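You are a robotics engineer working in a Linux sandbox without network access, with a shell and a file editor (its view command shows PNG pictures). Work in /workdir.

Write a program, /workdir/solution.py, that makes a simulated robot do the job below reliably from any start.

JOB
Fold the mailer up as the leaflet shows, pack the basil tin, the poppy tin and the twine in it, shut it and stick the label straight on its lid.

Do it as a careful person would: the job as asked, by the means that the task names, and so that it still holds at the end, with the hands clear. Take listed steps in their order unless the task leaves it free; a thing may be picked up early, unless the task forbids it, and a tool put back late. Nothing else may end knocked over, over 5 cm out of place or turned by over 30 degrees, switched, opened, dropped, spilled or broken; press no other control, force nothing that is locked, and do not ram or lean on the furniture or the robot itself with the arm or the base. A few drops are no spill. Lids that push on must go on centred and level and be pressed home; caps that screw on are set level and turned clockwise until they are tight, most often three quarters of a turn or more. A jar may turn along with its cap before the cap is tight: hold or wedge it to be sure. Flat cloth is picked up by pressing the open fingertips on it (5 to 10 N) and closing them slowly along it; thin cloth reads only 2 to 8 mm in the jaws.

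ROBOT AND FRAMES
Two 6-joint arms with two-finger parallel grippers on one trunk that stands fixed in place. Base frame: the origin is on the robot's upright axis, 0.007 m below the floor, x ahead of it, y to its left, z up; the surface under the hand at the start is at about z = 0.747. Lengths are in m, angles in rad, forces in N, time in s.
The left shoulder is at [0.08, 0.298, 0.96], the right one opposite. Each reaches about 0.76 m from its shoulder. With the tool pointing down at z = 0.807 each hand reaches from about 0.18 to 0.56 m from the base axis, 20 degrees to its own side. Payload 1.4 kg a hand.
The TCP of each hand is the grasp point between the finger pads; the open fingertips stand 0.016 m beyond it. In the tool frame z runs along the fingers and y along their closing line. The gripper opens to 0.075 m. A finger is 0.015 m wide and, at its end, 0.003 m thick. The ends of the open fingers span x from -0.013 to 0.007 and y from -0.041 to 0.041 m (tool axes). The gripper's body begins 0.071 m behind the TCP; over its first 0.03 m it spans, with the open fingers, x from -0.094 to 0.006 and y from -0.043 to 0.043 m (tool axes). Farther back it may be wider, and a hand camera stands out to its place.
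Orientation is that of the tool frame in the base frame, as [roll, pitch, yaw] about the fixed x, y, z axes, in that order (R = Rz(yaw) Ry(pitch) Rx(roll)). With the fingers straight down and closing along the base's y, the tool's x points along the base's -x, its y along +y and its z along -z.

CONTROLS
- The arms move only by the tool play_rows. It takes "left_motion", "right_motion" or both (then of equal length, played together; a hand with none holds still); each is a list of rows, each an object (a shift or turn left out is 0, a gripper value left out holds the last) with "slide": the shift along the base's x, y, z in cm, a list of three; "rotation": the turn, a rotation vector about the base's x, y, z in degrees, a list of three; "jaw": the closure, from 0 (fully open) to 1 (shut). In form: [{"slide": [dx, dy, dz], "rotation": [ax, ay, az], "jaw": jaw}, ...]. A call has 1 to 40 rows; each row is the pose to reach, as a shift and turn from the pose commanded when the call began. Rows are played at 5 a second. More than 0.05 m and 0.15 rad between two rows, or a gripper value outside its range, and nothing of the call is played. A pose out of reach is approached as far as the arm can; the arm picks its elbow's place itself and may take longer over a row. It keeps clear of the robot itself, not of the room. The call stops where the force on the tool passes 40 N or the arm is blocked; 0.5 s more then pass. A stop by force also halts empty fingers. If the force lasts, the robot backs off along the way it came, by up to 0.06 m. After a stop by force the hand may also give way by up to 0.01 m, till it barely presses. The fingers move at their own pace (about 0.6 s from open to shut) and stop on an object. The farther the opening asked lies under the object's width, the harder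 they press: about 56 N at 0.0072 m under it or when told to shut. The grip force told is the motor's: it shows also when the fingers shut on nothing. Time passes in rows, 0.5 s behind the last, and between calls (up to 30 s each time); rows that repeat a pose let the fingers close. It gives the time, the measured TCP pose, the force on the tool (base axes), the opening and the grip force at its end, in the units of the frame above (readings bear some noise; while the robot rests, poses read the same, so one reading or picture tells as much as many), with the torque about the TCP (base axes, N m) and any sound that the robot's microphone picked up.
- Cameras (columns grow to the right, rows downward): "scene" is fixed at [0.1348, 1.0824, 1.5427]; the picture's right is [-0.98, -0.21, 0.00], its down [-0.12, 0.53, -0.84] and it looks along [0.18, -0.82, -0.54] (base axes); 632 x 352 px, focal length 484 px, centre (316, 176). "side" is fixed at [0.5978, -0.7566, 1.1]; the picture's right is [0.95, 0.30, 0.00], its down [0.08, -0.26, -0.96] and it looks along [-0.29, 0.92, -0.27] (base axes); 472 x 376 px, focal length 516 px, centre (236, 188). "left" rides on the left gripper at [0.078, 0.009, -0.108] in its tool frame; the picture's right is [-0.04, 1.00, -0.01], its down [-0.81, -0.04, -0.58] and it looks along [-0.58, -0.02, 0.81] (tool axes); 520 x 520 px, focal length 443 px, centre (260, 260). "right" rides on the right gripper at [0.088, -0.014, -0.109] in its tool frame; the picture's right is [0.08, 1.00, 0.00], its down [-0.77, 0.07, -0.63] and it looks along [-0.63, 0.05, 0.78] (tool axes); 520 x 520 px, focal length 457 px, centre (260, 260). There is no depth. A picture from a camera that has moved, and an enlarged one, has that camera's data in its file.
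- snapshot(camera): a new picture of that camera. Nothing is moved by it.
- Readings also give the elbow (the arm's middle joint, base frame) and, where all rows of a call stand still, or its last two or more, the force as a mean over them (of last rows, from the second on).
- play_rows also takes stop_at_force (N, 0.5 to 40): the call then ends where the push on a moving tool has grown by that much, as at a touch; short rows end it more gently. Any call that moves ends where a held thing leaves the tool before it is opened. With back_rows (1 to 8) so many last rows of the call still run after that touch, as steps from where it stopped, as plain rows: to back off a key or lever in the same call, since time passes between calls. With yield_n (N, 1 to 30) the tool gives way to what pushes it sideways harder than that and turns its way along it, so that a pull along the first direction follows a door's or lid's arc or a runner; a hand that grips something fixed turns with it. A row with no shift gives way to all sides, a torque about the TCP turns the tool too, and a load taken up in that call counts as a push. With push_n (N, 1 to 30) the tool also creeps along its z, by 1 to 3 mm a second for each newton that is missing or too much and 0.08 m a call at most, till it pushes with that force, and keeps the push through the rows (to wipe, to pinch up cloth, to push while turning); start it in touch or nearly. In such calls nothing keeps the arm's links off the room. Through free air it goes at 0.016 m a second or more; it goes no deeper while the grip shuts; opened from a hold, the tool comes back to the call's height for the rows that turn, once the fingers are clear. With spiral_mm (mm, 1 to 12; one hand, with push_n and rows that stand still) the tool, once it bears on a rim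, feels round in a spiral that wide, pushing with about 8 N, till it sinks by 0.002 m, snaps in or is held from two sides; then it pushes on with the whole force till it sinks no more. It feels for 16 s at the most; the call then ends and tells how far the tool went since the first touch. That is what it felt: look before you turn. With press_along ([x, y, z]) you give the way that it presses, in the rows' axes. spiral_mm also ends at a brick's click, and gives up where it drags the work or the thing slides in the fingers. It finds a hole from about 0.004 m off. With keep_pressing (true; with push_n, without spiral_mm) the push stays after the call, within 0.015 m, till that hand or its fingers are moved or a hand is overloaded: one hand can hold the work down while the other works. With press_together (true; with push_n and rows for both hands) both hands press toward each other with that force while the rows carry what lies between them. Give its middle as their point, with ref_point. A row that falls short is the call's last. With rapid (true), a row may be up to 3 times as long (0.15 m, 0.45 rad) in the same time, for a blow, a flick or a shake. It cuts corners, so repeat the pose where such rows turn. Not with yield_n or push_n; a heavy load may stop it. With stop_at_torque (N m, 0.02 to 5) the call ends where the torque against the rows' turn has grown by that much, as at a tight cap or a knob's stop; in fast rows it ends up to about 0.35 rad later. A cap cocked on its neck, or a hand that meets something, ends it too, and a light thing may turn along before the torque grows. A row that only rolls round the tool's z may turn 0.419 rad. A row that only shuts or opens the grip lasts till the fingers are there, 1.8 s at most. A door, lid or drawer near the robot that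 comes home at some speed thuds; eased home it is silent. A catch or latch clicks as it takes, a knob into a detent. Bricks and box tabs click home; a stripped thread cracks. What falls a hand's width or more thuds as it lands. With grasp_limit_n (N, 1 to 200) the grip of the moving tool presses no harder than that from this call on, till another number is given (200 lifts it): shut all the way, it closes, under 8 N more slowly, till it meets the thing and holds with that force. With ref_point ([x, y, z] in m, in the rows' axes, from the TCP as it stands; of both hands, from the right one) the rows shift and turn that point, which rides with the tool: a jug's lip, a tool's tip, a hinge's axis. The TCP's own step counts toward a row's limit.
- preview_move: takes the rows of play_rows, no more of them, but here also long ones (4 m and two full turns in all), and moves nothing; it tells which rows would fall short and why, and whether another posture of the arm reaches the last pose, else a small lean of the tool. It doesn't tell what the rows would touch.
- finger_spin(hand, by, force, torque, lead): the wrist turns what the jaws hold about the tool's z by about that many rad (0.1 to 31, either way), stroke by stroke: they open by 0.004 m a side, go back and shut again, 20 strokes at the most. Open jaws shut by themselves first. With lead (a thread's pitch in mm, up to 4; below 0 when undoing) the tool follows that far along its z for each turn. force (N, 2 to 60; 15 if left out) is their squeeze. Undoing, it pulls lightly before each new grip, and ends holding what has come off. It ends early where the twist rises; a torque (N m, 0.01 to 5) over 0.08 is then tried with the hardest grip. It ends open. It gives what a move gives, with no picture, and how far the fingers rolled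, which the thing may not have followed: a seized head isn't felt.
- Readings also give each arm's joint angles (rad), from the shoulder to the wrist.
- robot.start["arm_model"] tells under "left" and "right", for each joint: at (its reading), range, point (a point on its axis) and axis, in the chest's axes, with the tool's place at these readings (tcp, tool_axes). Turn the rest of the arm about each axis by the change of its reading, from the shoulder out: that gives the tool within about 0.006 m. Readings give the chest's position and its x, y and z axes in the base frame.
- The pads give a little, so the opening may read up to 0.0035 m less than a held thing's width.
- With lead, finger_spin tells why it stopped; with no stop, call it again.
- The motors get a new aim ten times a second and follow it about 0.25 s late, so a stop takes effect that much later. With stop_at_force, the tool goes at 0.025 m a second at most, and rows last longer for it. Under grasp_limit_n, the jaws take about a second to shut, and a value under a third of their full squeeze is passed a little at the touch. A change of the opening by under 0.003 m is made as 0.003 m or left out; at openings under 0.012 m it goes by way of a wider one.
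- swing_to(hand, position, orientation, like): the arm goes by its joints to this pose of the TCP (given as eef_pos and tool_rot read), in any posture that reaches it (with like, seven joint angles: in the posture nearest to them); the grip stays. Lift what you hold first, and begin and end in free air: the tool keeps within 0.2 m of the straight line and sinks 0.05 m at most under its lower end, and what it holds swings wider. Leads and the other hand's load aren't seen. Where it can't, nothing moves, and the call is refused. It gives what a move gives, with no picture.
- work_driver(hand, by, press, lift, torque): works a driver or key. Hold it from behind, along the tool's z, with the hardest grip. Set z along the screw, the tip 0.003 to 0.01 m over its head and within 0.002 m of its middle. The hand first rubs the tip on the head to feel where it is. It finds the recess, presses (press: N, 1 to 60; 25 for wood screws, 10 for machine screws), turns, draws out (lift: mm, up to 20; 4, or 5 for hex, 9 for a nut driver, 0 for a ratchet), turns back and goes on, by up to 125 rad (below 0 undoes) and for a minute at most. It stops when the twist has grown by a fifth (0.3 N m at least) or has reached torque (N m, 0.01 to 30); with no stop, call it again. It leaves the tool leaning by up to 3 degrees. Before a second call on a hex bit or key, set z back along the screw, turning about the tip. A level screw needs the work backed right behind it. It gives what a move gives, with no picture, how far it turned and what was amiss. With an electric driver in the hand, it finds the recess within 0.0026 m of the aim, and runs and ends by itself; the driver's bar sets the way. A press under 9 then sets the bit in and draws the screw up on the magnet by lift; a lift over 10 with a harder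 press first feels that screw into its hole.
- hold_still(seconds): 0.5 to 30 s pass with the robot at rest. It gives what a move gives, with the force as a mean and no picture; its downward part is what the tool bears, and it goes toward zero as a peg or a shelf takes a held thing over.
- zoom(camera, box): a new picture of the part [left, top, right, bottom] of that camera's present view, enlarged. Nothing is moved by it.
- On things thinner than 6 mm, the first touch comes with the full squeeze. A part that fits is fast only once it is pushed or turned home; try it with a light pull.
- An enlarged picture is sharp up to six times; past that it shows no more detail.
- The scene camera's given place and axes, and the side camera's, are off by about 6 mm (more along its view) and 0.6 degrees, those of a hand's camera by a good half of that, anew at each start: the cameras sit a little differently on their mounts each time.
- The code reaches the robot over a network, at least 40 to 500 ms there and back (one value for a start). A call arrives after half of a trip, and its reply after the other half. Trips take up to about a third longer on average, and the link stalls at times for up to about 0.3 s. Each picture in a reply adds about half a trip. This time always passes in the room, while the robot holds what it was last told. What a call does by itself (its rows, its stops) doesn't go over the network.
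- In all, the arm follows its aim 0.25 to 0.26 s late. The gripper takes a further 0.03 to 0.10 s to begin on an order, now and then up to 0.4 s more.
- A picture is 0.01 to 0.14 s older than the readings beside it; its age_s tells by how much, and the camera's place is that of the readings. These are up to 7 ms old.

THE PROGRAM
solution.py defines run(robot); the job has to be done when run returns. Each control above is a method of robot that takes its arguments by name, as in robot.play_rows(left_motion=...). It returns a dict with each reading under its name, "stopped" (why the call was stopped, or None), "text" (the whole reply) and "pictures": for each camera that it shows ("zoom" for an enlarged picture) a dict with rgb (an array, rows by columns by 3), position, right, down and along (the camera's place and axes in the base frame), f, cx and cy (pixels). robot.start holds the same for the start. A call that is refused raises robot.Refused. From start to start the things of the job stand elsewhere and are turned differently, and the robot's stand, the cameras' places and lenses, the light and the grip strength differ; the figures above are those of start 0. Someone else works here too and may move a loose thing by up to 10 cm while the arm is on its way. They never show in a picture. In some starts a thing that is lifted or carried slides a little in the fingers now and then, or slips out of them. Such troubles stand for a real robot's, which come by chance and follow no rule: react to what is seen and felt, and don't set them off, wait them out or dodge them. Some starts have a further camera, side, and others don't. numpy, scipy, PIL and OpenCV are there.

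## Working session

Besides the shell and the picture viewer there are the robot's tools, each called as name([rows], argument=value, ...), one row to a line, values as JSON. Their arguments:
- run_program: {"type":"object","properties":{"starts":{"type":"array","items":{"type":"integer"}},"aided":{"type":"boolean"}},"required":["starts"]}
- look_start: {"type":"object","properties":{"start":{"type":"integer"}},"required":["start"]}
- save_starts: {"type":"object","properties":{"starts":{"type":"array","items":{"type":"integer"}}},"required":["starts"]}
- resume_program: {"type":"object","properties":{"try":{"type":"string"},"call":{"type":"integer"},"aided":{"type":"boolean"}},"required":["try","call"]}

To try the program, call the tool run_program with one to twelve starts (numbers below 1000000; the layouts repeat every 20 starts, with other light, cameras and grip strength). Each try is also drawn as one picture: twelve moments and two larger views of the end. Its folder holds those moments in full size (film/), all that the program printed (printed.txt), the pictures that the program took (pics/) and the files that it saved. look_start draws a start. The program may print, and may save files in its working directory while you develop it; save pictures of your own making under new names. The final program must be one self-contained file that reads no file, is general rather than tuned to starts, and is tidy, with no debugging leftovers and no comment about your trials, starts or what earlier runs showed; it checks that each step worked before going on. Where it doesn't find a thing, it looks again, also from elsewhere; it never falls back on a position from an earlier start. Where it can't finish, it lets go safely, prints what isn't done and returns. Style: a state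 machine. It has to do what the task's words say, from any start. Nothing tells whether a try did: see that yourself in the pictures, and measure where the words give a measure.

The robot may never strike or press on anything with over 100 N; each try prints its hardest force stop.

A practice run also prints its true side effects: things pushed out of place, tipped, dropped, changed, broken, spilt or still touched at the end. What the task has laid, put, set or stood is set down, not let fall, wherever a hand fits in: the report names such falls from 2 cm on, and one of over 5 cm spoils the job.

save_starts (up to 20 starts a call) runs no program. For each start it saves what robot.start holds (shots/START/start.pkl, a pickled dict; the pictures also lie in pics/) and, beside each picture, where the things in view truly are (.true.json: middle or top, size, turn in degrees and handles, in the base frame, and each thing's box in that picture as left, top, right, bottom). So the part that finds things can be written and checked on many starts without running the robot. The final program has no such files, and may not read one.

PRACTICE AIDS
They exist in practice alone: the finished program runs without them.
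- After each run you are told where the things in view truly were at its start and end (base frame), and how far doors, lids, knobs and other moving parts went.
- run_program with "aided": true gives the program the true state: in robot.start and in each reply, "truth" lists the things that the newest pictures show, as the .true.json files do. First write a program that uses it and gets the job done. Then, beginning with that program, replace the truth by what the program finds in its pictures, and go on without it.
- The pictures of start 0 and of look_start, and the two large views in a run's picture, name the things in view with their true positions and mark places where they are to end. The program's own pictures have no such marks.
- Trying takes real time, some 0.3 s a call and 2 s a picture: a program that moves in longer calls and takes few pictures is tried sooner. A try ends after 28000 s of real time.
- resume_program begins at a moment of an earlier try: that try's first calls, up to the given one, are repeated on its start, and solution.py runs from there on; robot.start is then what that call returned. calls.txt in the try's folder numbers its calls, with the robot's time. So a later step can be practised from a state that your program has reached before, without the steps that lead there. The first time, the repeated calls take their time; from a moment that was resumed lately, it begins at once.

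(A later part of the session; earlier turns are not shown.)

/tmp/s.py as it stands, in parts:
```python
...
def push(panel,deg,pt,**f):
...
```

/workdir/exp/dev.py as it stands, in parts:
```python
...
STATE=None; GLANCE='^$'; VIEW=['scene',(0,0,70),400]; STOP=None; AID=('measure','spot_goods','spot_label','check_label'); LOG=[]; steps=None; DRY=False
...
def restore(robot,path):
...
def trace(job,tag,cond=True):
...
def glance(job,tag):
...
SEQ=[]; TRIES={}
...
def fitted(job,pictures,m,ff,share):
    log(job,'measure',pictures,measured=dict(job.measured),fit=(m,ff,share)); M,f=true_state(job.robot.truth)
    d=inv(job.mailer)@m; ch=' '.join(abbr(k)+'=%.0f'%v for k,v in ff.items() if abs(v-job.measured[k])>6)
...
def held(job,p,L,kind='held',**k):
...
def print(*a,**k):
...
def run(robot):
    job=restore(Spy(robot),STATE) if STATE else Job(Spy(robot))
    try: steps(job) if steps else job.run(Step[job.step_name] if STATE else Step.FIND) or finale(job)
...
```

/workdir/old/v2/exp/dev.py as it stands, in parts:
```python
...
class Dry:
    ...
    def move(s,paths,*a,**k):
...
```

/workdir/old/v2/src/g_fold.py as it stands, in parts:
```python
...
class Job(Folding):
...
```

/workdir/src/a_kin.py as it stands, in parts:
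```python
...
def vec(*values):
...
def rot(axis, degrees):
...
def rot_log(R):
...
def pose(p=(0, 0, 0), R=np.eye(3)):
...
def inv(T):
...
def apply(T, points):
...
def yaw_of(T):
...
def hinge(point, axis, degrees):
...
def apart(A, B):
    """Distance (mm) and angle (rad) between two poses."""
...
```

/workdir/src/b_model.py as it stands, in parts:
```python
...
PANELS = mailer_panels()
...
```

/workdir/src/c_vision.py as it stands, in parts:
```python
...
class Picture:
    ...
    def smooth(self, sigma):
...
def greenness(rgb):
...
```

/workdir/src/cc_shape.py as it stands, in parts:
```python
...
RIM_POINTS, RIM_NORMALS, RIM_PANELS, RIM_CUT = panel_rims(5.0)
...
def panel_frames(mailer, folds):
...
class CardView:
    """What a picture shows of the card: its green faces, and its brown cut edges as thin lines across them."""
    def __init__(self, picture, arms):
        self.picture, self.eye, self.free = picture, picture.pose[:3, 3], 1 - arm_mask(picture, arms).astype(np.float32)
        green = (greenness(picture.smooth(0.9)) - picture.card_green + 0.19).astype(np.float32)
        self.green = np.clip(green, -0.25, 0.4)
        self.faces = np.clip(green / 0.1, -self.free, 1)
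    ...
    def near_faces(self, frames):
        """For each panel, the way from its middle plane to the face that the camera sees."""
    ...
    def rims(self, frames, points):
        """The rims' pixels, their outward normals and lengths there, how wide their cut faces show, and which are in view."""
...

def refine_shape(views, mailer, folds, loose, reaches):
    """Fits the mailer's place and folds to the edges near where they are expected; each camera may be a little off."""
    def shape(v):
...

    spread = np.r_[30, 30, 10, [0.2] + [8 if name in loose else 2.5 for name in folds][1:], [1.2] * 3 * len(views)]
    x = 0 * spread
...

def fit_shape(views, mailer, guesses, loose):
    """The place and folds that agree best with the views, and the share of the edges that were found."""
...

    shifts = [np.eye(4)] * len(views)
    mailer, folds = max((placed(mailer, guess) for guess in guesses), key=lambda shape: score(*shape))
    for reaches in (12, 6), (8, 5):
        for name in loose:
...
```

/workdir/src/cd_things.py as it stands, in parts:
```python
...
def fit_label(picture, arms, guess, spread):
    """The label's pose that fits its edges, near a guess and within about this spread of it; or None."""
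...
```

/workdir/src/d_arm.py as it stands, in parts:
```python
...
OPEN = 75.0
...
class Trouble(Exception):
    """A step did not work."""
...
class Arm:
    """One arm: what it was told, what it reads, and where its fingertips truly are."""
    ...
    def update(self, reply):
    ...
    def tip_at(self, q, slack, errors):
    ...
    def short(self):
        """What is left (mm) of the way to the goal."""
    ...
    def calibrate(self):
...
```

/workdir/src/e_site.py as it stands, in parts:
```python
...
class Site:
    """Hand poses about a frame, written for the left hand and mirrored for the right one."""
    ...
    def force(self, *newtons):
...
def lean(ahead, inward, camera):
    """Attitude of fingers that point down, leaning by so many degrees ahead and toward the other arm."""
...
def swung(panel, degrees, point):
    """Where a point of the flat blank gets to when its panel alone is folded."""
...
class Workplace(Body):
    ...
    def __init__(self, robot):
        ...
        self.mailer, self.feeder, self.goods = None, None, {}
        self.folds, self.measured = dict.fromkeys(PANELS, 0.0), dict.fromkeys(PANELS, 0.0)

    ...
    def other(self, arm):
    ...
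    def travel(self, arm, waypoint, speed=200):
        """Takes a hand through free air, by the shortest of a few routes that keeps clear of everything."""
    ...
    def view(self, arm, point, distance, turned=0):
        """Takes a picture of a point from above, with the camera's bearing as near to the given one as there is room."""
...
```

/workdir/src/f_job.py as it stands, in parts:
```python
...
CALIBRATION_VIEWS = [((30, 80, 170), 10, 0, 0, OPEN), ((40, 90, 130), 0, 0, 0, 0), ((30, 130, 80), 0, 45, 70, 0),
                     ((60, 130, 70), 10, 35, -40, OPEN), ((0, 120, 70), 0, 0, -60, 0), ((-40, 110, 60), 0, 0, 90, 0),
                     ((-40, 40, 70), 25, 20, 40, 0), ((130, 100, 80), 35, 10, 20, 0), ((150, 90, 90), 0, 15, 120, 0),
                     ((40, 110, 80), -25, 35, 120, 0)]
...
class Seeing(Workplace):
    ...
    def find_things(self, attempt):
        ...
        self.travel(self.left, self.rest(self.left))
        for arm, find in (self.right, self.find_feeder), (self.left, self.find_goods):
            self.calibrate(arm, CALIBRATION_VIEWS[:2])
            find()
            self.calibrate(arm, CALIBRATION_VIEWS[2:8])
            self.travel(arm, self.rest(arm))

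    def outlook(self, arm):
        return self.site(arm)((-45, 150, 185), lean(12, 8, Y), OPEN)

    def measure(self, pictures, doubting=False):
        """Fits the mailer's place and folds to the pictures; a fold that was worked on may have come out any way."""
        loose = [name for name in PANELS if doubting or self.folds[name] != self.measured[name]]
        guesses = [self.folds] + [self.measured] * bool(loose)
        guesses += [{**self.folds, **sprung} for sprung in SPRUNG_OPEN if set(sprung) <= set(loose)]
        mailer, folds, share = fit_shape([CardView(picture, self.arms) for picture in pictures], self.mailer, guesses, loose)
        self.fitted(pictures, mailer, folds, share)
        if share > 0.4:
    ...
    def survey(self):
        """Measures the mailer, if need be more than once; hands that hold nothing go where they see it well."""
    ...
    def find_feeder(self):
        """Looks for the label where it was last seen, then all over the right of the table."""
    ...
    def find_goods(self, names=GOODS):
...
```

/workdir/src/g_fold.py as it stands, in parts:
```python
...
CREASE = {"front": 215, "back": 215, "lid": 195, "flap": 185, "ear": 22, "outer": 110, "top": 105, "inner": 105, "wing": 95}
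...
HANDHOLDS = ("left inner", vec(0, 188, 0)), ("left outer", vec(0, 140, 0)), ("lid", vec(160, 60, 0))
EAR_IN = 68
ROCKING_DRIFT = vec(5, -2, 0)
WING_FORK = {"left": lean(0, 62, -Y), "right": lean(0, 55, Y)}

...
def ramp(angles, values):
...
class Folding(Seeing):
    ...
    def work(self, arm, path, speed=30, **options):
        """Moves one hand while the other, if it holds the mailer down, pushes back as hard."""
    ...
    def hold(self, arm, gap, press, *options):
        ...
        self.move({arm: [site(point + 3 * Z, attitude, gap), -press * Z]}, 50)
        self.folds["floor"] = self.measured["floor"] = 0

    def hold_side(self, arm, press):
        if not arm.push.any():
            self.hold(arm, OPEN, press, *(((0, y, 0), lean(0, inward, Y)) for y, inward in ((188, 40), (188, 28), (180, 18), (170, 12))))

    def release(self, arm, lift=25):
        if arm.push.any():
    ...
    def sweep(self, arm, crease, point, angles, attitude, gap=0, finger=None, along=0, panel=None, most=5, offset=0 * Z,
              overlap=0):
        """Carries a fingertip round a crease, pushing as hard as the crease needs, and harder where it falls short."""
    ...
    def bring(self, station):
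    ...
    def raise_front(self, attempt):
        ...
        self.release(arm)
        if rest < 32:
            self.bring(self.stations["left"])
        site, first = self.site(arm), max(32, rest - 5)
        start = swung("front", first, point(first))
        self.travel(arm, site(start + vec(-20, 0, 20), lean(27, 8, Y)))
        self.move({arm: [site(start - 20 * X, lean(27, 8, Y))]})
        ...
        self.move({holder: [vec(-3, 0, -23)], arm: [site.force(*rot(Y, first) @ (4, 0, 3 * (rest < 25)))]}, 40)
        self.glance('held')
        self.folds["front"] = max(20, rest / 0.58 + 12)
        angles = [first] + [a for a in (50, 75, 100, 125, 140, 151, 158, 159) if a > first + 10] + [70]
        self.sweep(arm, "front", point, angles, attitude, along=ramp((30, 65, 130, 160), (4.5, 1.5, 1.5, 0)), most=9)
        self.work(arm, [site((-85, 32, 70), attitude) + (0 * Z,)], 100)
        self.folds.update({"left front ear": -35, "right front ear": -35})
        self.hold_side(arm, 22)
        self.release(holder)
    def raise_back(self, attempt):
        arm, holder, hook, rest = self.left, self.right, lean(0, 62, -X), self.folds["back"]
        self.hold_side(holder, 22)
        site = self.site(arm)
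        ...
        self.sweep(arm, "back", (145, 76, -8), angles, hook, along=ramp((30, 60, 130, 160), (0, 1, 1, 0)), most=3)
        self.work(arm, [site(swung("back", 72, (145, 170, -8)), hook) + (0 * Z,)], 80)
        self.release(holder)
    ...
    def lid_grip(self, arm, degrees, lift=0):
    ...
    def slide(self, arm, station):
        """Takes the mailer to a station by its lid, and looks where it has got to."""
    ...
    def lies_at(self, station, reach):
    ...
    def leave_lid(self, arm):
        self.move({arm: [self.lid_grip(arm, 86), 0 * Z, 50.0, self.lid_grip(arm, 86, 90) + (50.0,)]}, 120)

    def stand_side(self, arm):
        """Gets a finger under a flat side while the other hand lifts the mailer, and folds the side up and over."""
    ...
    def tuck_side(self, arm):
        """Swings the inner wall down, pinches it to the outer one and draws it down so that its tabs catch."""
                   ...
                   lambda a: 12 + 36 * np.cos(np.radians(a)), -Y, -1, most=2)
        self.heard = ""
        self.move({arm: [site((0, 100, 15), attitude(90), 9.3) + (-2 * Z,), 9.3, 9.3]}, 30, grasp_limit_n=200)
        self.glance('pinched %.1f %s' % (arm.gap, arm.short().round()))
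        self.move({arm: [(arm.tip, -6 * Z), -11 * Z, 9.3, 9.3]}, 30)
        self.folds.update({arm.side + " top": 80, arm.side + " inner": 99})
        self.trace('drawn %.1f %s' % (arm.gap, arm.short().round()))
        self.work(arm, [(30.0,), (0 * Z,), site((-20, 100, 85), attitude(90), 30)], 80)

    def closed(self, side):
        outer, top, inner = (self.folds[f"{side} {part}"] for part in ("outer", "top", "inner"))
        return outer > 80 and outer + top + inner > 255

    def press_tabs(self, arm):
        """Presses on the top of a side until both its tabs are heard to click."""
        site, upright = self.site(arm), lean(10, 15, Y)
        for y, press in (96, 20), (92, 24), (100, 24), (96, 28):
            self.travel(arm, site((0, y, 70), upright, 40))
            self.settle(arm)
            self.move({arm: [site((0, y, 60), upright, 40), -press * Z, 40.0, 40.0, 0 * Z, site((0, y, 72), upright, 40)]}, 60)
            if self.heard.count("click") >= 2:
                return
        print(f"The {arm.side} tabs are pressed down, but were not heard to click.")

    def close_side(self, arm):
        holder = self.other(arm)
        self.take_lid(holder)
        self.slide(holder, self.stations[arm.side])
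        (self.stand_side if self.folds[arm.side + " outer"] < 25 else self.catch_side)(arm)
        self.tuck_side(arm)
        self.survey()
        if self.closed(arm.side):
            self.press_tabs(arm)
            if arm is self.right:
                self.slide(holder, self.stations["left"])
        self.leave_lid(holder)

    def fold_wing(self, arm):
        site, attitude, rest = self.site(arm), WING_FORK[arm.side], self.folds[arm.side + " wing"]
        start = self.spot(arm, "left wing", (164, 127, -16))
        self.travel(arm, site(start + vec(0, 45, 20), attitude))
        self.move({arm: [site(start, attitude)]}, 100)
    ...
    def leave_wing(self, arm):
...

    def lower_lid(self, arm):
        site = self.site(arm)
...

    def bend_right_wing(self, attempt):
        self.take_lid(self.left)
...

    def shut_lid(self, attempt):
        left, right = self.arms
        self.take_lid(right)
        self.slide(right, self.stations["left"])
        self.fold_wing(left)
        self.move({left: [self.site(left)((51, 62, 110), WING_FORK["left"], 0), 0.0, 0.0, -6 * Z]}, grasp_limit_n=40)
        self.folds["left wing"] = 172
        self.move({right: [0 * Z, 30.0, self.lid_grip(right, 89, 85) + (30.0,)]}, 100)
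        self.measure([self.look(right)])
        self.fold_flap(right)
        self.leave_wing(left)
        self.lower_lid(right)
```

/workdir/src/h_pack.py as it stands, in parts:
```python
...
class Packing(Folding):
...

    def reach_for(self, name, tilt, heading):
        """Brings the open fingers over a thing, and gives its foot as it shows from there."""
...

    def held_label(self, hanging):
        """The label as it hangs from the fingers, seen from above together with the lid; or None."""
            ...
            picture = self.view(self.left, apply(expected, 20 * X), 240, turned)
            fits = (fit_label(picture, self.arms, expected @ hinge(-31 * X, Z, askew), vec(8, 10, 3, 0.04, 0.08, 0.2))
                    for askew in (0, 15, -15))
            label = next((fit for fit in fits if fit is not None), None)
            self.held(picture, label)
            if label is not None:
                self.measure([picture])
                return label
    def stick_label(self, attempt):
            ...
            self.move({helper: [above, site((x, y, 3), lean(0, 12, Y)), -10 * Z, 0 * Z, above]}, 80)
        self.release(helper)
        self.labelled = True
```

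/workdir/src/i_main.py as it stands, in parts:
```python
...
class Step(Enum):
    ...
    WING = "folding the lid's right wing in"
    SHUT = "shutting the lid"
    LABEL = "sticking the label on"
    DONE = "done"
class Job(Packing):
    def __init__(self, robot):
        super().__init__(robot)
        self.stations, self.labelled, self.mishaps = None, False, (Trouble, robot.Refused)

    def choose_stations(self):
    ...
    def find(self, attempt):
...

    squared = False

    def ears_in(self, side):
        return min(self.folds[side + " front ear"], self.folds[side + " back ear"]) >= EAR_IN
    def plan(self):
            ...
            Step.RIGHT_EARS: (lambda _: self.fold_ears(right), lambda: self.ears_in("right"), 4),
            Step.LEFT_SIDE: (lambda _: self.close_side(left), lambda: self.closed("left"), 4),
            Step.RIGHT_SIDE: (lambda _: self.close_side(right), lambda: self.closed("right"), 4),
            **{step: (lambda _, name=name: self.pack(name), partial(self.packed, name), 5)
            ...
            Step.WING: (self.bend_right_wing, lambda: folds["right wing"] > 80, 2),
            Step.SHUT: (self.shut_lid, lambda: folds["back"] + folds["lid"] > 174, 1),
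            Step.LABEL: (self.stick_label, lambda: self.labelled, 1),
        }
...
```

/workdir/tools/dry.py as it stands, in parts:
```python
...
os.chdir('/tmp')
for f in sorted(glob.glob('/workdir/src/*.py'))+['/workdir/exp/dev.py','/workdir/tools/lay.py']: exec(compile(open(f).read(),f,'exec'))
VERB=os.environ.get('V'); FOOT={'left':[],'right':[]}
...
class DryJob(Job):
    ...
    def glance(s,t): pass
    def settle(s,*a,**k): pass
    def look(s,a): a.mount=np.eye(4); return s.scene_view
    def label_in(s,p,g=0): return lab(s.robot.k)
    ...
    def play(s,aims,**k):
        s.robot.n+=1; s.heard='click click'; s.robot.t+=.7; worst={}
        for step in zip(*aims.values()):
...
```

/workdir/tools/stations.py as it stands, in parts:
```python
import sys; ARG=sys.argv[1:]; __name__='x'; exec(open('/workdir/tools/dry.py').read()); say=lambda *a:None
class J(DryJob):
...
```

View /workdir/v/a.png

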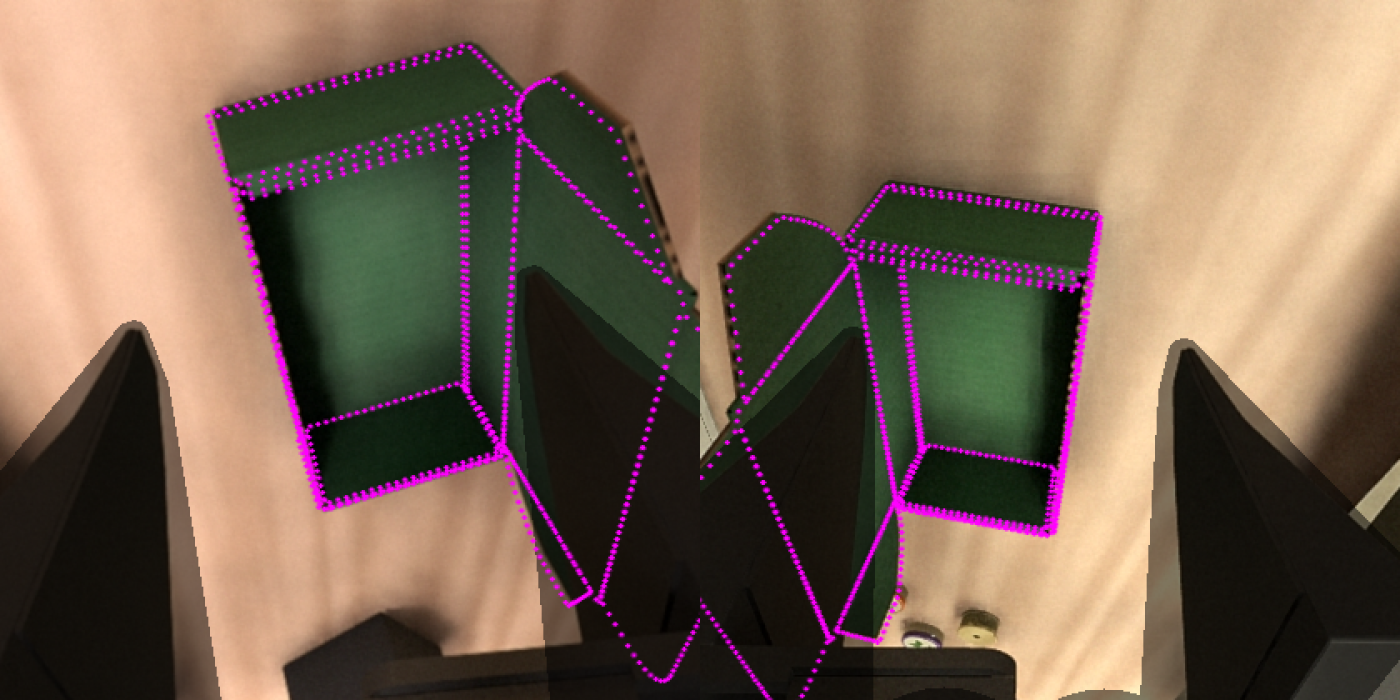

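```bash
cd /workdir && cat > /tmp/e.py <<'E'
exec(open('tools/ed.py').read())
ed('src/cc_shape.py','''        green = (greenness(picture.smooth(0.9)) - picture.card_green + 0.19).astype(np.float32)
''','''        rgb = picture.smooth(0.9)
        green = (greenness(rgb) - picture.card_green + 0.19).astype(np.float32)
        green = np.maximum(green, 0.4 - rgb[..., 0] / 25)
''','def refine_shape(views, mailer, folds, loose, reaches):','def refine_shape(views, mailer, folds, leeway, reaches):',
'''[0.2] + [8 if name in loose else 2.5 for name in folds][1:], [1.2]''','''[leeway[name] for name in folds], [1.2]''',
'def fit_shape(views, mailer, guesses, loose):','def fit_shape(views, mailer, guesses, loose, fixed):',
'''    shifts = [np.eye(4)] * len(views)
''','''    shifts = [np.eye(4)] * len(views)
    leeway = {name: 0.05 if name in ("floor", *fixed) else 8 if name in loose else 2.5 for name in PANELS}
''','refine_shape(views, mailer, folds, loose, reaches)\n','refine_shape(views, mailer, folds, leeway, reaches)\n')
ed('e','self.folds, self.measured = dict.fromkeys(PANELS, 0.0), dict.fromkeys(PANELS, 0.0)','self.folds, self.measured, self.fixed = dict.fromkeys(PANELS, 0.0), dict.fromkeys(PANELS, 0.0), set()')
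ed('f','''if doubting or self.folds[name] != self.measured[name]]''','''if name not in self.fixed and (doubting or self.folds[name] != self.measured[name])]''',
'''        mailer, folds, share = fit_shape([CardView(picture, self.arms) for picture in pictures], self.mailer, guesses, loose)
''','''        views = [CardView(picture, self.arms) for picture in pictures]
        mailer, folds, share = fit_shape(views, self.mailer, guesses, loose, self.fixed)
''','(-45, 150, 185), lean(12, 8, Y)','(-60, 150, 185), lean(17, 8, Y)',
'''        for arm, find in (self.right, self.find_feeder), (self.left, self.find_goods):
            self.calibrate(arm, CALIBRATION_VIEWS[:2])
            find()
            self.calibrate(arm, CALIBRATION_VIEWS[2:8])
            self.travel(arm, self.rest(arm))
''','''        self.calibrate(self.right, CALIBRATION_VIEWS[:2])
        self.find_feeder()
        self.calibrate(self.right, CALIBRATION_VIEWS[2:8])
        self.travel(self.right, self.rest(self.right))
        self.calibrate(self.left, CALIBRATION_VIEWS[:8])
        self.find_goods()
''')
ed('g','''        self.folds["floor"] = self.measured["floor"] = 0
''','''        self.folds["floor"] = self.measured["floor"] = 0
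        out = ''
        for _ in range(2 if gap else 0):
            out += ' %s' % np.degrees(rot_log((arm.tip @ inv(arm.goal))[:3, :3]))
            self.move({arm: [(arm.tip, -press * Z)]})
        self.trace('hold' + out + ' force %s' % arm.force, gap)
''','''        self.glance('held')
        self.folds["front"] = max(20, rest / 0.58 + 12)
''','''        self.folds["front"] = first
        self.measure([self.look(arm), self.look(holder)])
        site, self.folds["front"] = self.site(arm), max(20, rest / 0.58 + 12)
''','self.hold_side(arm, 22)','self.hold_side(arm, 25)',
('        self.hold_side(holder, 22)','        self.work(arm, [site(swung("back", 72'),'''        if not self.lies_at(self.stations["left"], 30):
            self.release(holder)
            self.bring(self.stations["left"])
        self.hold_side(holder, 25)
        site = self.site(arm)
        self.travel(arm, site(swung("back", rest - 6, (175, 170, -10)), hook))
        self.move({arm: [site(swung("back", rest - 6, (175, 72, -10)), hook)]}, 100)
        angles = [rest - 4] + [a for a in (60, 90, 115, 132, 142, 143) if a > rest + 10] + [75]
        self.sweep(arm, "back", (175, 72, -8), angles, hook, along=ramp((30, 60, 130, 160), (0, 1, 1, 0)), most=2.5)
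''','(145, 170, -8)','(175, 170, -8)',
('        self.heard = ""\n','    def close_side'),'''        self.heard = ""
        self.pinch_side(arm, 8.5)
        self.folds.update({arm.side + " top": 80, arm.side + " inner": 99})

    def pinch_side(self, arm, gap):
        """Pinches the inner wall to the outer one, which brings its tabs over their slots, and draws it down."""
        site, attitude = self.site(arm), lean(34, 0, -X)
        self.move({arm: [site((0, 100, 15), attitude, gap) + (-2 * Z,), gap, gap]}, 30, grasp_limit_n=200)
        self.glance('pinched %.1f %s' % (arm.gap, arm.short().round()))
        self.move({arm: [(arm.tip, -6 * Z), -13 * Z, gap, gap]}, 30)
        self.trace('drawn %.1f %s' % (arm.gap, arm.short().round()))
        self.work(arm, [(30.0,), (0 * Z,), site((-20, 100, 85), attitude, 30)], 80)

    def closed(self, side):
        outer, top, inner = (self.folds[f"{side} {part}"] for part in ("outer", "top", "inner"))
        return outer > 80 and outer + top + inner > 250

    def clicked(self):
        return self.heard.count("click") >= 2

    def latch_side(self, arm):
        """Presses on the top of a side, pinching it anew between times, until both its tabs are heard to click."""
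        upright = lean(10, 15, Y)
        for gap, y, press in (None, 96, 20), (7, 96, 24), (9, 93, 26), (5, 99, 28):
            if self.clicked():
                break
            if gap:
                self.travel(arm, self.site(arm)((-10, 98, 80), lean(34, 0, -X), 32))
                self.move({arm: [self.site(arm)((0, 98, 16), lean(34, 0, -X), 32)]})
                self.settle(arm)
                self.pinch_side(arm, gap)
                self.folds.update({arm.side + " outer": 90, arm.side + " top": 80, arm.side + " inner": 99})
            self.survey()
            if not self.closed(arm.side):
                return
            site = self.site(arm)
            self.travel(arm, site((0, y, 70), upright, 40))
            self.settle(arm)
            self.move({arm: [site((0, y, 60), upright, 40), -press * Z, 40.0, 40.0, 0 * Z, site((0, y, 72), upright, 40)]}, 60)
        if self.clicked():
            latched = {"front": 88.3, **{f"{arm.side} {part}": degrees for part, degrees in LATCHED.items()}}
            for known in self.folds, self.measured, self.fixed:
                known.update(latched)

''','''        (self.stand_side if self.folds[arm.side + " outer"] < 25 else self.catch_side)(arm)
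        self.tuck_side(arm)
        self.survey()
        if self.closed(arm.side):
            self.press_tabs(arm)
            if arm is self.right:
                self.slide(holder, self.stations["left"])
''','''        if not self.closed(arm.side):
            (self.stand_side if self.folds[arm.side + " outer"] < 25 else self.catch_side)(arm)
            self.tuck_side(arm)
        self.latch_side(arm)
        if arm is self.right and self.clicked():
            self.slide(holder, self.stations["left"])
''','''EAR_IN = 68
''','''EAR_IN = 68
LATCHED = {"front ear": 89.5, "back ear": 89.5, "outer": 89.5, "top": 81.5, "inner": 97.7}
''',('    def lower_lid','    def bend_right_wing'),'''    def shut_lid(self, attempt):
        """Pinches the flap toward the lid and lowers both, while the other hand sees whether the flap will go inside."""
        arm, watcher, deeper = self.right, self.left, 0

        def step(lid, flap=118):
            along = (np.interp(lid, (20, 62), (5, 3)) + deeper) * np.interp(flap, (rest, 112), (0, 1))
            across = (CREASE["lid"] * np.interp(lid, (first, first / 0.58 + 12), (0, 1)) - 22 * along) / 80
            return self.straddle(arm, lid, flap) + self.site(arm).force(*rot(Y, -lid) @ (-across, 0, -along))

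        first, rest = max(0, self.folds["lid"]), min(80, self.folds["flap"])
        self.travel(watcher, self.site(watcher)((-30, 200, 150), lean(14, 25, Y), OPEN))
        tip, gap = self.straddle(arm, first, rest - 8, 10)
        self.travel(arm, (pose(self.site(arm).force(*rot(Y, -first) @ (0, 0, 32))[0]) @ tip, gap))
        self.move({arm: [tip]})
        self.move({arm: [step(first, flap) for flap in (rest + 5, 90, 102)] + [step(first + 4, 110), step(first + 8, 116)]}, 30)
        for lid in [a for a in (25, 45) if a > first + 15] + [58]:
            self.move({arm: [step(lid - 7), step(lid)]}, 30)
            self.folds.update(lid=lid, flap=118)
            self.measure([self.look(watcher)])
            self.glance('lid %d %s' % (lid, arm.short().round()))
            if self.folds["back"] + self.folds["lid"] < lid + 70 or self.folds["flap"] < 85:
                raise Trouble("the lid slipped out of the fingers")
            deeper += np.clip((118 - self.folds["flap"]) / 5, 0, 2.5)
        self.move({arm: [step(60), step(64), step(70)]}, 30)
        for lid, press, wider in (73, 3.5, 0), (78, 4.5, 0), (86, 6, 20), (90, 12, 20):
            self.move({arm: [self.straddle(arm, lid, 118, wider) + (-press * Z,)] * 2}, 50)
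            self.glance('lid %d %s' % (lid, arm.short().round()))
        self.folds.update(lid=91, flap=89)
        self.release(arm, 40)

''')
s=open('src/g_fold.py').read(); i=s.rindex('    def shut_lid')
s=s[:i]+s[i:].replace('shut_lid','bend_flap').replace('''        self.fold_flap(right)
        self.leave_wing(left)
        self.lower_lid(right)
''','''        if not 3.5 < left.gap < 12:
            raise Trouble("the fingers missed the left wing")
        self.fold_flap(right)
        tip, gap = self.straddle(right, 0, 50, 10)
        self.move({right: [self.straddle(right, 0, 85, 4) + (-1 * Z,), (tip, gap, 0 * Z), pose(35 * Z) @ tip]})
        self.folds["flap"] = 62
        self.leave_wing(left)
''').replace('''        self.measure([self.look(right)])
''','''        self.measure([self.look(right)])
        self.trace('wing gap %.1f' % left.gap)
''')
open('src/g_fold.py','w').write(s)
ed('src/cc_shape.py','115, 4)','141 if name == "flap" else 115, 4)')
ed('i','''    SHUT = "shutting the lid"
''','''    FLAP = "folding the lid's left wing and its flap in"
    SHUT = "shutting the lid"
''','''            Step.SHUT: (self.shut_lid, lambda: folds["back"] + folds["lid"] > 174, 1),
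''','''            Step.FLAP: (self.bend_flap, lambda: folds["flap"] > 35, 3),
            Step.SHUT: (self.shut_lid, lambda: folds["back"] + folds["lid"] > 174, 4),
''','lambda: self.closed("left"), 4','lambda: "left inner" in self.fixed, 4','lambda: self.closed("right"), 4','lambda: "right inner" in self.fixed, 4','lambda: self.labelled, 1','lambda: self.labelled, 3')
ed('tools/dry.py',"s.heard='click click'; ","s.heard+='click'*any(a.push[2]<-19 or a.gap_aim==40 for a in aims); ","    def settle(s,*a,**k): pass","    def settle(s,*a,**k): pass\n    def bend_flap(s,a): s.width=5; Job.bend_flap(s,a); s.width=0")
ed('exp/dev.py',"    job=restore(","    global STATE\n    if robot.start.get('time',9)<1: STATE=None\n    job=restore(")
E
python3 /tmp/e.py && python3 tools/dry.py 2 19 && cat > tools/mtest2.py <<'E'
exec(open('/workdir/tools/logs.py').read())
def draw(v,M,f,c=(255,0,255)):
    im=v.picture.rgb.copy(); im[v.free==0]//=2; fr=panel_frames(M,f); px,_,_,w,seen=v.rims(fr,RIM_POINTS+v.near_faces(fr)[RIM_PANELS])
    for p in px[seen]: cv2.circle(im,tuple((p*8).astype(int).tolist()),7,c,-1,cv2.LINE_AA,3)
    return im
class R: pass
say=_print; log=lambda *a,**k:0
ims=[];tags=[]
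for r in sys.argv[1:]:
    r,*only=r.split(':')
    for e in logs(r,'measure'):
        if only and str(e['n']) not in only: continue
        j=Job.__new__(Job); j.__dict__.update(e); j.robot=R(); j.robot.n=e['n']; j.robot.truth=e['truth']
        if 'fixed' not in e:
            j.fixed=set()
            for s in 'left','right':
                if e['measured'][s+' outer']>80:
                    for k in j.fixed,j.folds,j.measured: k.update({'front':88.3,**{f'{s} {p}':v for p,v in LATCHED.items()}})
        j.measure(e['pictures'],len(e['pictures'])>2)
        if only: ims+=[draw(CardView(p,j.arms),j.mailer,j.folds) for p in e['pictures']]; tags+=[r[9:]+':%d'%e['n']]*len(e['pictures'])
if ims: sheet(ims,min(4,len(ims)),400,tags=tags)
E
mv tools/mtest2.py tools/mtest.py; sed -i "s/measured=dict(job.measured),/measured=dict(job.measured),fixed=set(job.fixed),/" exp/dev.py; python3 tools/mtest.py 073_start19:327:395:429:440:453:475:500:506:537:567 | cut -c1-150
```

```text
2 341,-10,0 400,5,0 396,115,0 p[525 430] t[420 460] b[490 520] BACKl~4 FLAPr~4 SHUTr~4 CLEAR3 LIFT2
     FRONT/travel r:hands=-14
19 332,-15,0 400,-15,0 396,30,0 p[525 340] b[420 370] t[490 430] BACKl~3 FLAPr~4 SHUTr~3 CLEAR3 LIFT2
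     FRONT/travel r:hands=-15
  fit [327] 0.88 moved -9 2 2.9 B=72 | err 1.9 -1.2 0.0 
  fit [395] 0.98 moved 1 0 0.0 LFE=78 LBE=81 | err 0.9 -0.4 0.0 
  fit [429] 0.86 moved -6 -5 -0.3 F=88 LO=90 LT=91 LI=96 | err 0.9 -0.1 0.4 LT=91/81 LFE=80/90
  fit [440] 0.82 moved 7 -3 -0.8  | err 3.8 -0.4 -0.4 
  fit [453] 0.95 moved -4 7 0.0  | err 1.2 0.1 -0.2 
  fit [475] 0.88 moved -11 7 -0.6 RO=90 RT=80 RI=99 | err 0.3 -0.4 -0.3 RT=80/70
  fit [500] 0.88 moved 13 5 -0.0  | err 2.6 0.5 -1.0 RT=82/70
  fit [506] 0.84 moved 6 6 0.1  | err 4.8 -0.5 -0.0 RT=82/70 RI=98/105
  fit [537] 0.96 moved -4 -3 1.1  | err 3.0 0.6 -0.0 RT=82/70 RI=98/105
  fit [567] 0.97 moved -2 1 -0.5  | err 2.4 -0.5 0.0 RT=82/70 RI=98/105
```

```bash
cd /workdir && python3 tools/mtest.py 073_start19:440:506 | cut -c1-150
```

```text
  fit [440] 0.82 moved 7 -3 -0.8  | err 3.8 -0.4 -0.4 
  fit [506] 0.84 moved 6 6 0.1  | err 4.8 -0.5 -0.0 RT=82/70 RI=98/105
```

View /workdir/v/a.png

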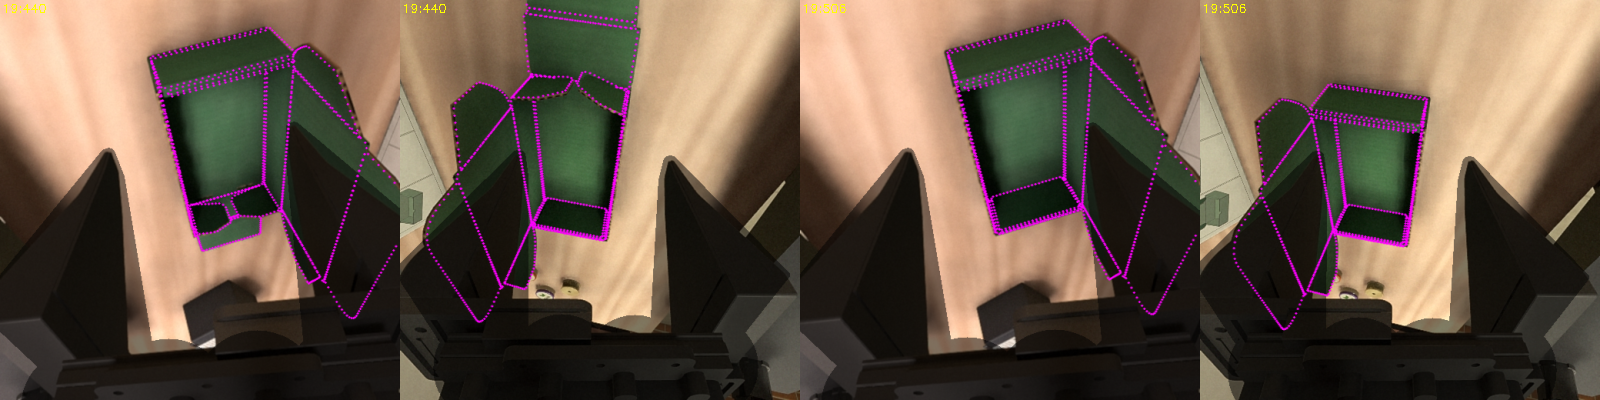

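```bash
cd /workdir && cat > /tmp/e.py <<'E'
exec(open('tools/ed.py').read())
ed('g','''self.lid_grip(arm, 86, 90) + (50.0,)]}, 120)
''','''self.lid_grip(arm, 86, 90) + (50.0,)]}, 120)
        self.folds["back"] = 85
''','''        self.work(arm, [site((-85, 32, 70), attitude) + (0 * Z,)], 100)
''','''        self.work(arm, [site((-85, 32, 70), attitude) + (0 * Z,), site((-55, 130, 85), lean(15, 20, Y))], 100)
''')
E
python3 /tmp/e.py; ./dryall 2>&1 | cut -c1-200
```

```text
0 332,15,0 400,40,0 396,55,-6 b[525 370] t[420 400] BACKl~6 FLAPr~4 SHUTr~3 CLEAR2 LIFT2
     FRONT/travel r:hands=-12
1 355,15,0 400,90,0 396,95,-12 b[525 400] p[420 430] BACKl~10 LEFT_EARSl~11 LEFT_SIDEr~6 FLAPr~6 SHUTr~5 CLEAR2 LIFT2
2 341,-10,0 400,5,0 396,115,0 p[525 430] t[420 460] b[490 520] BACKl~4 FLAPr~4 SHUTr~4 CLEAR3 LIFT2
     FRONT/travel r:hands=-14
3 355,-15,0 400,-15,0 396,-15,0 b[455 310] p[560 310] t[350 340] BACKl~3 FLAPr~4 SHUTr~3 CLEAR3 LIFT2
     FRONT/travel r:hands=-15
4 332,20,0 400,20,0 396,20,0 b[525 340] BACKl~5 FLAPr~4 SHUTr~3 LIFT2
     FRONT/travel r:hands=-13
5 346,-15,0 400,-15,0 396,15,-6 b[455 340] p[350 340] BACKl~3 FLAPr~3 SHUTr~3 CLEAR2 LIFT2
6 347,80,0 400,85,0 396,85,0 t[420 430] BACKl~10 LEFT_EARSl~10 LEFT_SIDEr~6 FLAPr~7 SHUTr~6 LIFT2
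Trouble in sticking the label on: the right hand has no free way to [ 250. -430.  985.]
Not done: sticking the label on
7 332,-15,0 400,-15,0 396,-15,0 b[455 310] p[560 310] t[350 340] BACKl~3 FLAPr~4 SHUTr~4 CLEAR3 LIFT2 LABEL3
8 332,35,0 400,50,0 396,130,-15 b[560 430] p[455 460] t[350 460] BACKl~7 LEFT_EARSl~3 RIGHT_SIDEl~4 FLAPr~3 SHUTr~3 CLEAR3 LIFT2
9 332,40,0 400,130,0 396,130,-15 b[455 460] p[560 460] BACKl~14 LEFT_EARSl~19 LEFT_SIDEr~9 RIGHT_SIDEl~5 FLAPr~9 FLAPl~3 SHUTr~9 CLEAR2 LIFT2
10 355,15,0 400,35,0 396,45,-12 t[455 370] p[560 340] b[350 370] BACKl~6 CLEAR2 LIFT2 BASIL2
11 339,-15,0 400,-15,0 396,-15,0 p[455 310] b[560 310] t[455 310] BACKl~3 FLAPr~4 SHUTr~4 CLEAR2 LIFT2 TWINE2
12 332,-15,0 400,25,0 396,70,-6 b[560 370] p[455 400] t[525 340] BACKl~5 FLAPr~3 SHUTr~3 CLEAR2 LIFT2 TWINE2
13 332,-15,0 400,-15,0 396,-15,0 b[455 310] t[350 340] BACKl~3 FLAPr~4 SHUTr~4 CLEAR2 LIFT2
14 355,20,0 400,20,0 396,80,-3 b[490 400] p[385 430] t[560 460] BACKl~5 CLEAR3 LIFT2
15 332,50,0 400,50,0 396,100,-15 t[560 400] p[455 430] BACKl~7 LEFT_EARSl~3 RIGHT_SIDEl~3 FLAPr~3 CLEAR2 LIFT2
16 332,85,0 400,100,-9 396,130,-15 b[560 430] p[455 460] BACKl~20 LEFT_EARSl~22 RIGHT_SIDEl~5 WINGl~5 FLAPl~8 CLEAR2 LIFT2
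     RIGHT_EARS/fold_ears r:feeder=-0
17 355,-10,0 400,-10,0 396,45,-3 b[525 370] p[350 370] t[455 430] BACKl~3 FLAPr~4 SHUTr~4 CLEAR3 LIFT2
18 335,-5,0 400,-5,0 396,-5,-3 p[525 310] t[420 340] b[490 400] BACKl~4 FLAPr~4 SHUTr~4 CLEAR3 LIFT2
     FRONT/travel r:hands=-15 | RIGHT_SIDE/travel r:feeder=-1 | RIGHT_SIDE/stand_side r:feeder=-0
19 332,-15,0 400,-15,0 396,30,0 p[525 340] b[420 370] t[490 430] BACKl~3 FLAPr~4 SHUTr~3 CLEAR3 LIFT2
```

```bash
cd /workdir && cat > /tmp/t7.py <<'E'
__name__='x'; exec(open('/workdir/tools/dry.py').read())
def jn(a,T):
    q=_jn(a,T); d=np.degrees(apart(a.tip_at(q,0,a.errors),T)[1])
    if SEQ[-1]=='BACK' and d>8: print(T[:3,3].round(),'%.0f'%d,q.round(2),end=' | ')
    return q
Arm.joints_near=jn
dry(16)
_t=DryJob.travel
def travel(s,arm,w,*a):
    s.bad={}
    try: _t(s,arm,w,*a)
    finally:
        if s.bad or s.step_name=='LABEL': print(s.step_name,arm.side,apply(inv(s.mailer),w[0][:3,3]),s.bad,apply(inv(s.mailer),s.other(arm).goal[:3,3]))
DryJob.travel=travel
DryJob.trace=lambda s,t,c=True: print(t) if 'travel' in t and c else 0
dry(3); dry(7)
E
python3 /tmp/t7.py 2>&1 | cut -c1-900
```

```text
[591. 240. 799.] 21 [0.2 1.4 0.5 1.1 1.1 0.1] | [590. 241. 802.] 14 [0.2 1.4 0.5 1.1 1.  0.1] | [591. 240. 799.] 21 [0.2 1.4 0.5 1.1 1.1 0.1] | [588. 221. 799.] 19 [0.1 1.4 0.5 1.1 1.1 0.1] | [585. 201. 799.] 17 [0.1 1.4 0.5 1.1 1.1 0. ] | [582. 182. 799.] 16 [0.1 1.4 0.5 1.1 1.1 0. ] | [579. 162. 799.] 14 [ 0.   1.4  0.5  1.1  1.1 -0. ] | [576. 143. 799.] 13 [ 0.   1.4  0.5  1.1  1.1 -0.1] | [573. 143. 803.] 12 [ 0.   1.4  0.5  1.1  1.1 -0. ] | [570. 144. 807.] 12 [ 0.   1.4  0.5  1.1  1.1 -0. ] | [568. 144. 811.] 11 [ 0.   1.4  0.5  1.1  1.1 -0. ] | [565. 145. 815.] 11 [0.  1.4 0.5 1.2 1.1 0. ] | [562. 145. 819.] 10 [0.  1.4 0.5 1.2 1.1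 0. ] | [559. 146. 823.] 10 [0.  1.4 0.5 1.2 1.1 0. ] | [556. 146. 826.] 10 [0.  1.4 0.5 1.2 1.1 0.1] | [553. 147. 829.] 9 [0.  1.4 0.5 1.3 1.1 0.1] | [550. 147. 833.] 9 [0.  1.4 0.5 1.3 1.1 0.1] | [546. 148. 835.] 8 [0.  1.4 0.5 1.3 1.1 0.1] | [520. 209
     RIGHT_EARS/fold_ears r:feeder=-0
right travel spare -0 ends 86 -15
FRONT right [-115.3  -32.    31.8] {'FRONT/travel': [{'r:hands': np.float64(-15.431003205886249)}]} [-60. 150. 186.]
LABEL left [ 10. 190. 151.] {} [ -60. -150.  186.]
LABEL right [ 225.2 -348.6  148.5] {} [ 10. 190. 151.]
LABEL right [ 203.1 -387.7  113. ] {} [ 10. 190. 151.]
LABEL right [-15.  -17.  129.8] {} [ 10. 190. 151.]
LABEL left [ 31.5  13.9 189.1] {} [-15.  -17.  129.8]
LABEL left [ 15.   93.  144.8] {} [-15.4 -17.  126.8]
LABEL right [-155. -413.  249.] {} [ 20.  -17.   57.8]
LABEL left [-60. 150. 186.] {} [-155. -413.  249.]
LABEL right [ -60. -150.  186.] {} [-60. 150. 186.]
LABEL left [-155.  447.  249.] {} [ -60. -150.  186.]
LABEL right [-155. -413.  249.] {} [-155.  447.  249.]
LABEL left [-155.  447.  249.] {} [-155. -413.  249.]
3 355,-15,0 400,-15,0 396,-15,0 b[455 310] p[560 310] t[350 340] CLEAR3 LIFT2
right travel spare -0 ends 86 -15
FRONT right [-115.3  -32.    31.8] {'FRONT/travel': [{'r:hands': np.float64(-15.450156700937285)}]} [-60. 150. 186.]
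LABEL left [ 10. 190. 151.] {} [ -60. -150.  186.]
LABEL right [  53.6 -418.7  164.7] {} [ 10. 190. 151.]
LABEL right [  -7.8 -473.9  114. ] {} [ 10. 190. 151.]
LABEL right [-15.  -17.  129.8] {} [ 10. 190. 151.]
LABEL left [ 31.5  13.9 189.1] {} [-15.  -17.  129.8]
LABEL left [ 15.   93.  144.8] {} [-15.4 -17.  126.8]
right travel spare -20 ends 17 147
LABEL right [-155. -413.  244.] {} [ 20.  -17.   57.8]
Trouble in sticking the label on: the right hand has no free way to [ 250. -430.  985.]
LABEL left [-155.  447.  244.] {} [-60.4 -17.   79.8]
LABEL right [-155. -413.  244.] {} [-155.  447.  244.]
LABEL left [-155.  447.  244.] {} [-155. -413.  244.]
LABEL right [ -60. -150.  186.] {} [-155.  447.  244.]
LABEL left [-60. 150. 186.] {} [ -60. -150.  186.]
LABEL left [ 10. 190. 151.] {} [ -60. -150.  186.]
LABEL right [  53.6 -418.7  164.7] {} [ 10. 190. 151.]
LABEL right [  -7.8 -473.9  114. ] {} [ 10. 190. 151.]
LABEL right [-15.  -17.  129.8] {} [ 10. 190. 151.]
LABEL left [ 31.5  13.9 189.1] {} [-15.  -17.  129.8]
LABEL left [ 15.   93.  144.8] {} [-15.4 -17.  126.8]
right travel spare -20 ends 17 147
LABEL right [-155. -413.  244.] {} [ 20.  -17.   57.8]
Trouble in sticking the label on: the right hand has no free way to [ 250. -430.  985.]
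LABEL left [-155.  447.  244.] {} [-60.4 -17.   79.8]
LABEL right [-155. -413.  244.] {} [-155.  447.  244.]
LABEL left [-155.  447.  244.] {} [-155. -413.  244.]
LABEL right [ -60. -150.  186.] {} [-155.  447.  244.]
LABEL left [-60. 150. 186.] {} [ -60. -150.  186.]
LABEL left [ 10. 190. 151.] {} [ -60. -150.  186.]
LABEL right [  53.6 -418.7  164.7] {} [ 10. 190. 151.]
LABEL right [  -7.8 -473.9  114. ] {} [ 10. 190. 151.]
LABEL right [-15.  -17.  129.8] {} [ 10. 190. 151.]
LABEL left [ 31.5  13.9 189.1] {} [-15.  -17.  129.8]
LABEL left [ 15.   93.  144.8] {} [-15.4 -17.  126.8]
right travel spare -20 ends 17 147
LABEL right [-155. -413.  244.] {} [ 20.  -17.   57.8]
Trouble in sticking the label on: the right hand has no free way to [ 250. -430.  985.]
LABEL left [-155.  447.  244.] {} [-60.4 -17.   79.8]
LABEL right [-155. -413.  244.] {} [-155.  447.  244.]
LABEL left [-155.  447.  244.] {} [-155. -413.  244.]
LABEL right [ -60. -150.  186.] {} [-155.  447.  244.]
LABEL left [-60. 150. 186.] {} [ -60. -150.  186.]
Not done: sticking the label on
LABEL left [-155.  447.  244.] {} [ -60. -150.  186.]
LABEL right [-155. -413.  244.] {} [-155.  447.  244.]
LABEL left [-155.  447.  244.] {} [-155. -413.  244.]
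7 332,-15,0 400,-15,0 396,-15,0 b[455 310] p[560 310] t[350 340] CLEAR3 LIFT2 LABEL3
```

```bash
cd /workdir && cat > /tmp/e.py <<'E'
exec(open('tools/ed.py').read())
s=open('src/g_fold.py').read().replace('(175, 170,','(168, 170,').replace('(175, 72,','(168, 72,'); open('src/g_fold.py','w').write(s)
ed('g',''', site((-55, 130, 85), lean(15, 20, Y))], 100)''','''], 100)''','''            self.bring(self.stations["left"])
        site, first =''','''            self.bring(self.stations["left"])
            rock = [self.site(holder)(swung("back", self.folds["back"] + turn, (170, 40, 5)), lean(25, 25, -X))
                    for turn in (10, 0, -9, -18)]
            self.travel(holder, rock[0])
        site, first =''','''        if rest < 32:
            rock = [self.site(holder)(swung("back", self.folds["back"] + turn, (170, 40, 5)), lean(25, 25, -X))
                    for turn in (10, 0, -9, -18)]
            self.travel(holder, rock[0])
            self.move({holder: rock})''','''        if rest < 32:
            self.move({holder: rock})''')
s=open('src/h_pack.py').read(); i=s.index('        self.travel(arm, self.rest(arm))\n        self.release(helper, 10)')
s=s[:i]+'''        self.release(helper)
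        self.label = self.mailer @ LABEL_PLACE

    def rub_label(self, attempt):
        """Presses the label down all over, where it is seen to lie."""
        arm, upright, wanted = self.left, lean(0, 12, Y), self.mailer @ LABEL_PLACE
        self.travel(self.right, self.rest(self.right))
        label = self.label_near(self.view(arm, wanted[:3, 3], 240, 45 * attempt), wanted)
        if label is None:
            raise Trouble("the label is not on the lid")
        site = Site(pose((*label[:2, 3], wanted[2, 3]), rot(Z, yaw_of(label))), arm)
        self.travel(arm, site((0, -16, 20), upright))
        for x, y in product((0, -30, 30), (-16, 16)):
            self.move({arm: [site((x, y, 12), upright), site((x, y, 3), upright), -10 * Z, 0 * Z, site((x, y, 12), upright)]}, 80)
        self.rubbed = True
        print("The label lies {:.0f} mm and {:.0f} degrees from its place.".format(*vec(1, 57.3) * apart(site.frame, wanted)))


'''
open('src/h_pack.py','w').write(s)
ed('h','self.label = self.mailer @ LABEL_PLACE','self.labelled = True','''    def held_label(self''','''    def label_near(self, picture, expected):
        fits = (fit_label(picture, self.arms, expected @ hinge(-31 * X, Z, askew), vec(8, 10, 3, 0.04, 0.08, 0.2))
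                for askew in (0, 15, -15))
        label = next((fit for fit in fits if fit is not None), None)
        self.held(picture, label, expected=expected)
        return label

    def held_label(self''',('''            fits = (fit_label(picture, self.arms, expected @ hinge(-31 * X, Z, askew), vec(8, 10, 3, 0.04, 0.08, 0.2))
                    for''','            if label is not None:\n                self.measure'),'''            label = self.label_near(picture, expected)
''')
ed('i','''    DONE =''','''    RUB = "pressing the label down"
    DONE =''','''lambda: self.labelled, 3),
''','''lambda: self.labelled, 3),
            Step.RUB: (self.rub_label, lambda: self.rubbed, 3),
''','''        self.stations, self.labelled, self.mishaps = None, False, (Trouble, robot.Refused)
''','''        self.stations, self.mishaps = None, (Trouble, robot.Refused)
        self.squared = self.labelled = self.rubbed = False
''','''    squared = False

''','')
ed('tools/dry.py',"    def reach_for","    def label_near(s,p,e): return e\n    def reach_for")
E
python3 /tmp/e.py; python3 tools/dry.py 3 7 9 & python3 tools/dry.py 0 18 16; wait;  ./mk "TRIES={'FRONT':4,'LIFT':6,'BACK':3,'LEFT_SIDE':3,'RIGHT_SIDE':3,'LEFT_EARS':3,'RIGHT_EARS':3}; GLANCE='SHUT lid (25|58|78)|FLAP flap (48|105)'"
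```

```text
The label lies 0 mm and 0 degrees from its place.
3 355,-15,0 400,-15,0 396,-15,0 b[455 310] p[560 310] t[350 340] FLAPr~4 SHUTr~3 CLEAR3 LIFT2
The label lies 0 mm and 0 degrees from its place.
7 332,-15,0 400,-15,0 396,-15,0 b[455 310] p[560 310] t[350 340] FLAPr~4 SHUTr~4 CLEAR3 LIFT2
The label lies 0 mm and 0 degrees from its place.
9 332,40,0 400,130,0 396,130,-15 b[455 460] p[560 460] BACKl~13 LEFT_EARSl~19 LEFT_SIDEr~9 RIGHT_SIDEl~5 FLAPr~9 FLAPl~3 SHUTr~9 CLEAR2 LIFT2
The label lies 0 mm and 0 degrees from its place.
0 332,15,0 400,40,0 396,55,-6 b[525 370] t[420 400] BACKl~5 FLAPr~4 SHUTr~3 CLEAR2 LIFT2
The label lies 0 mm and 0 degrees from its place.
18 335,-5,0 400,-5,0 396,-5,-3 p[525 310] t[420 340] b[490 400] BACKl~3 FLAPr~4 SHUTr~4 CLEAR3 LIFT2
     RIGHT_SIDE/travel r:feeder=-1 | RIGHT_SIDE/stand_side r:feeder=-0
The label lies 0 mm and 0 degrees from its place.
16 332,85,0 400,100,-9 396,130,-15 b[560 430] p[455 460] BACKl~19 LEFT_EARSl~22 RIGHT_SIDEl~5 WINGl~5 FLAPl~8 CLEAR2 LIFT2
     RIGHT_EARS/fold_ears r:feeder=-0
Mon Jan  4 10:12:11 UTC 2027
```

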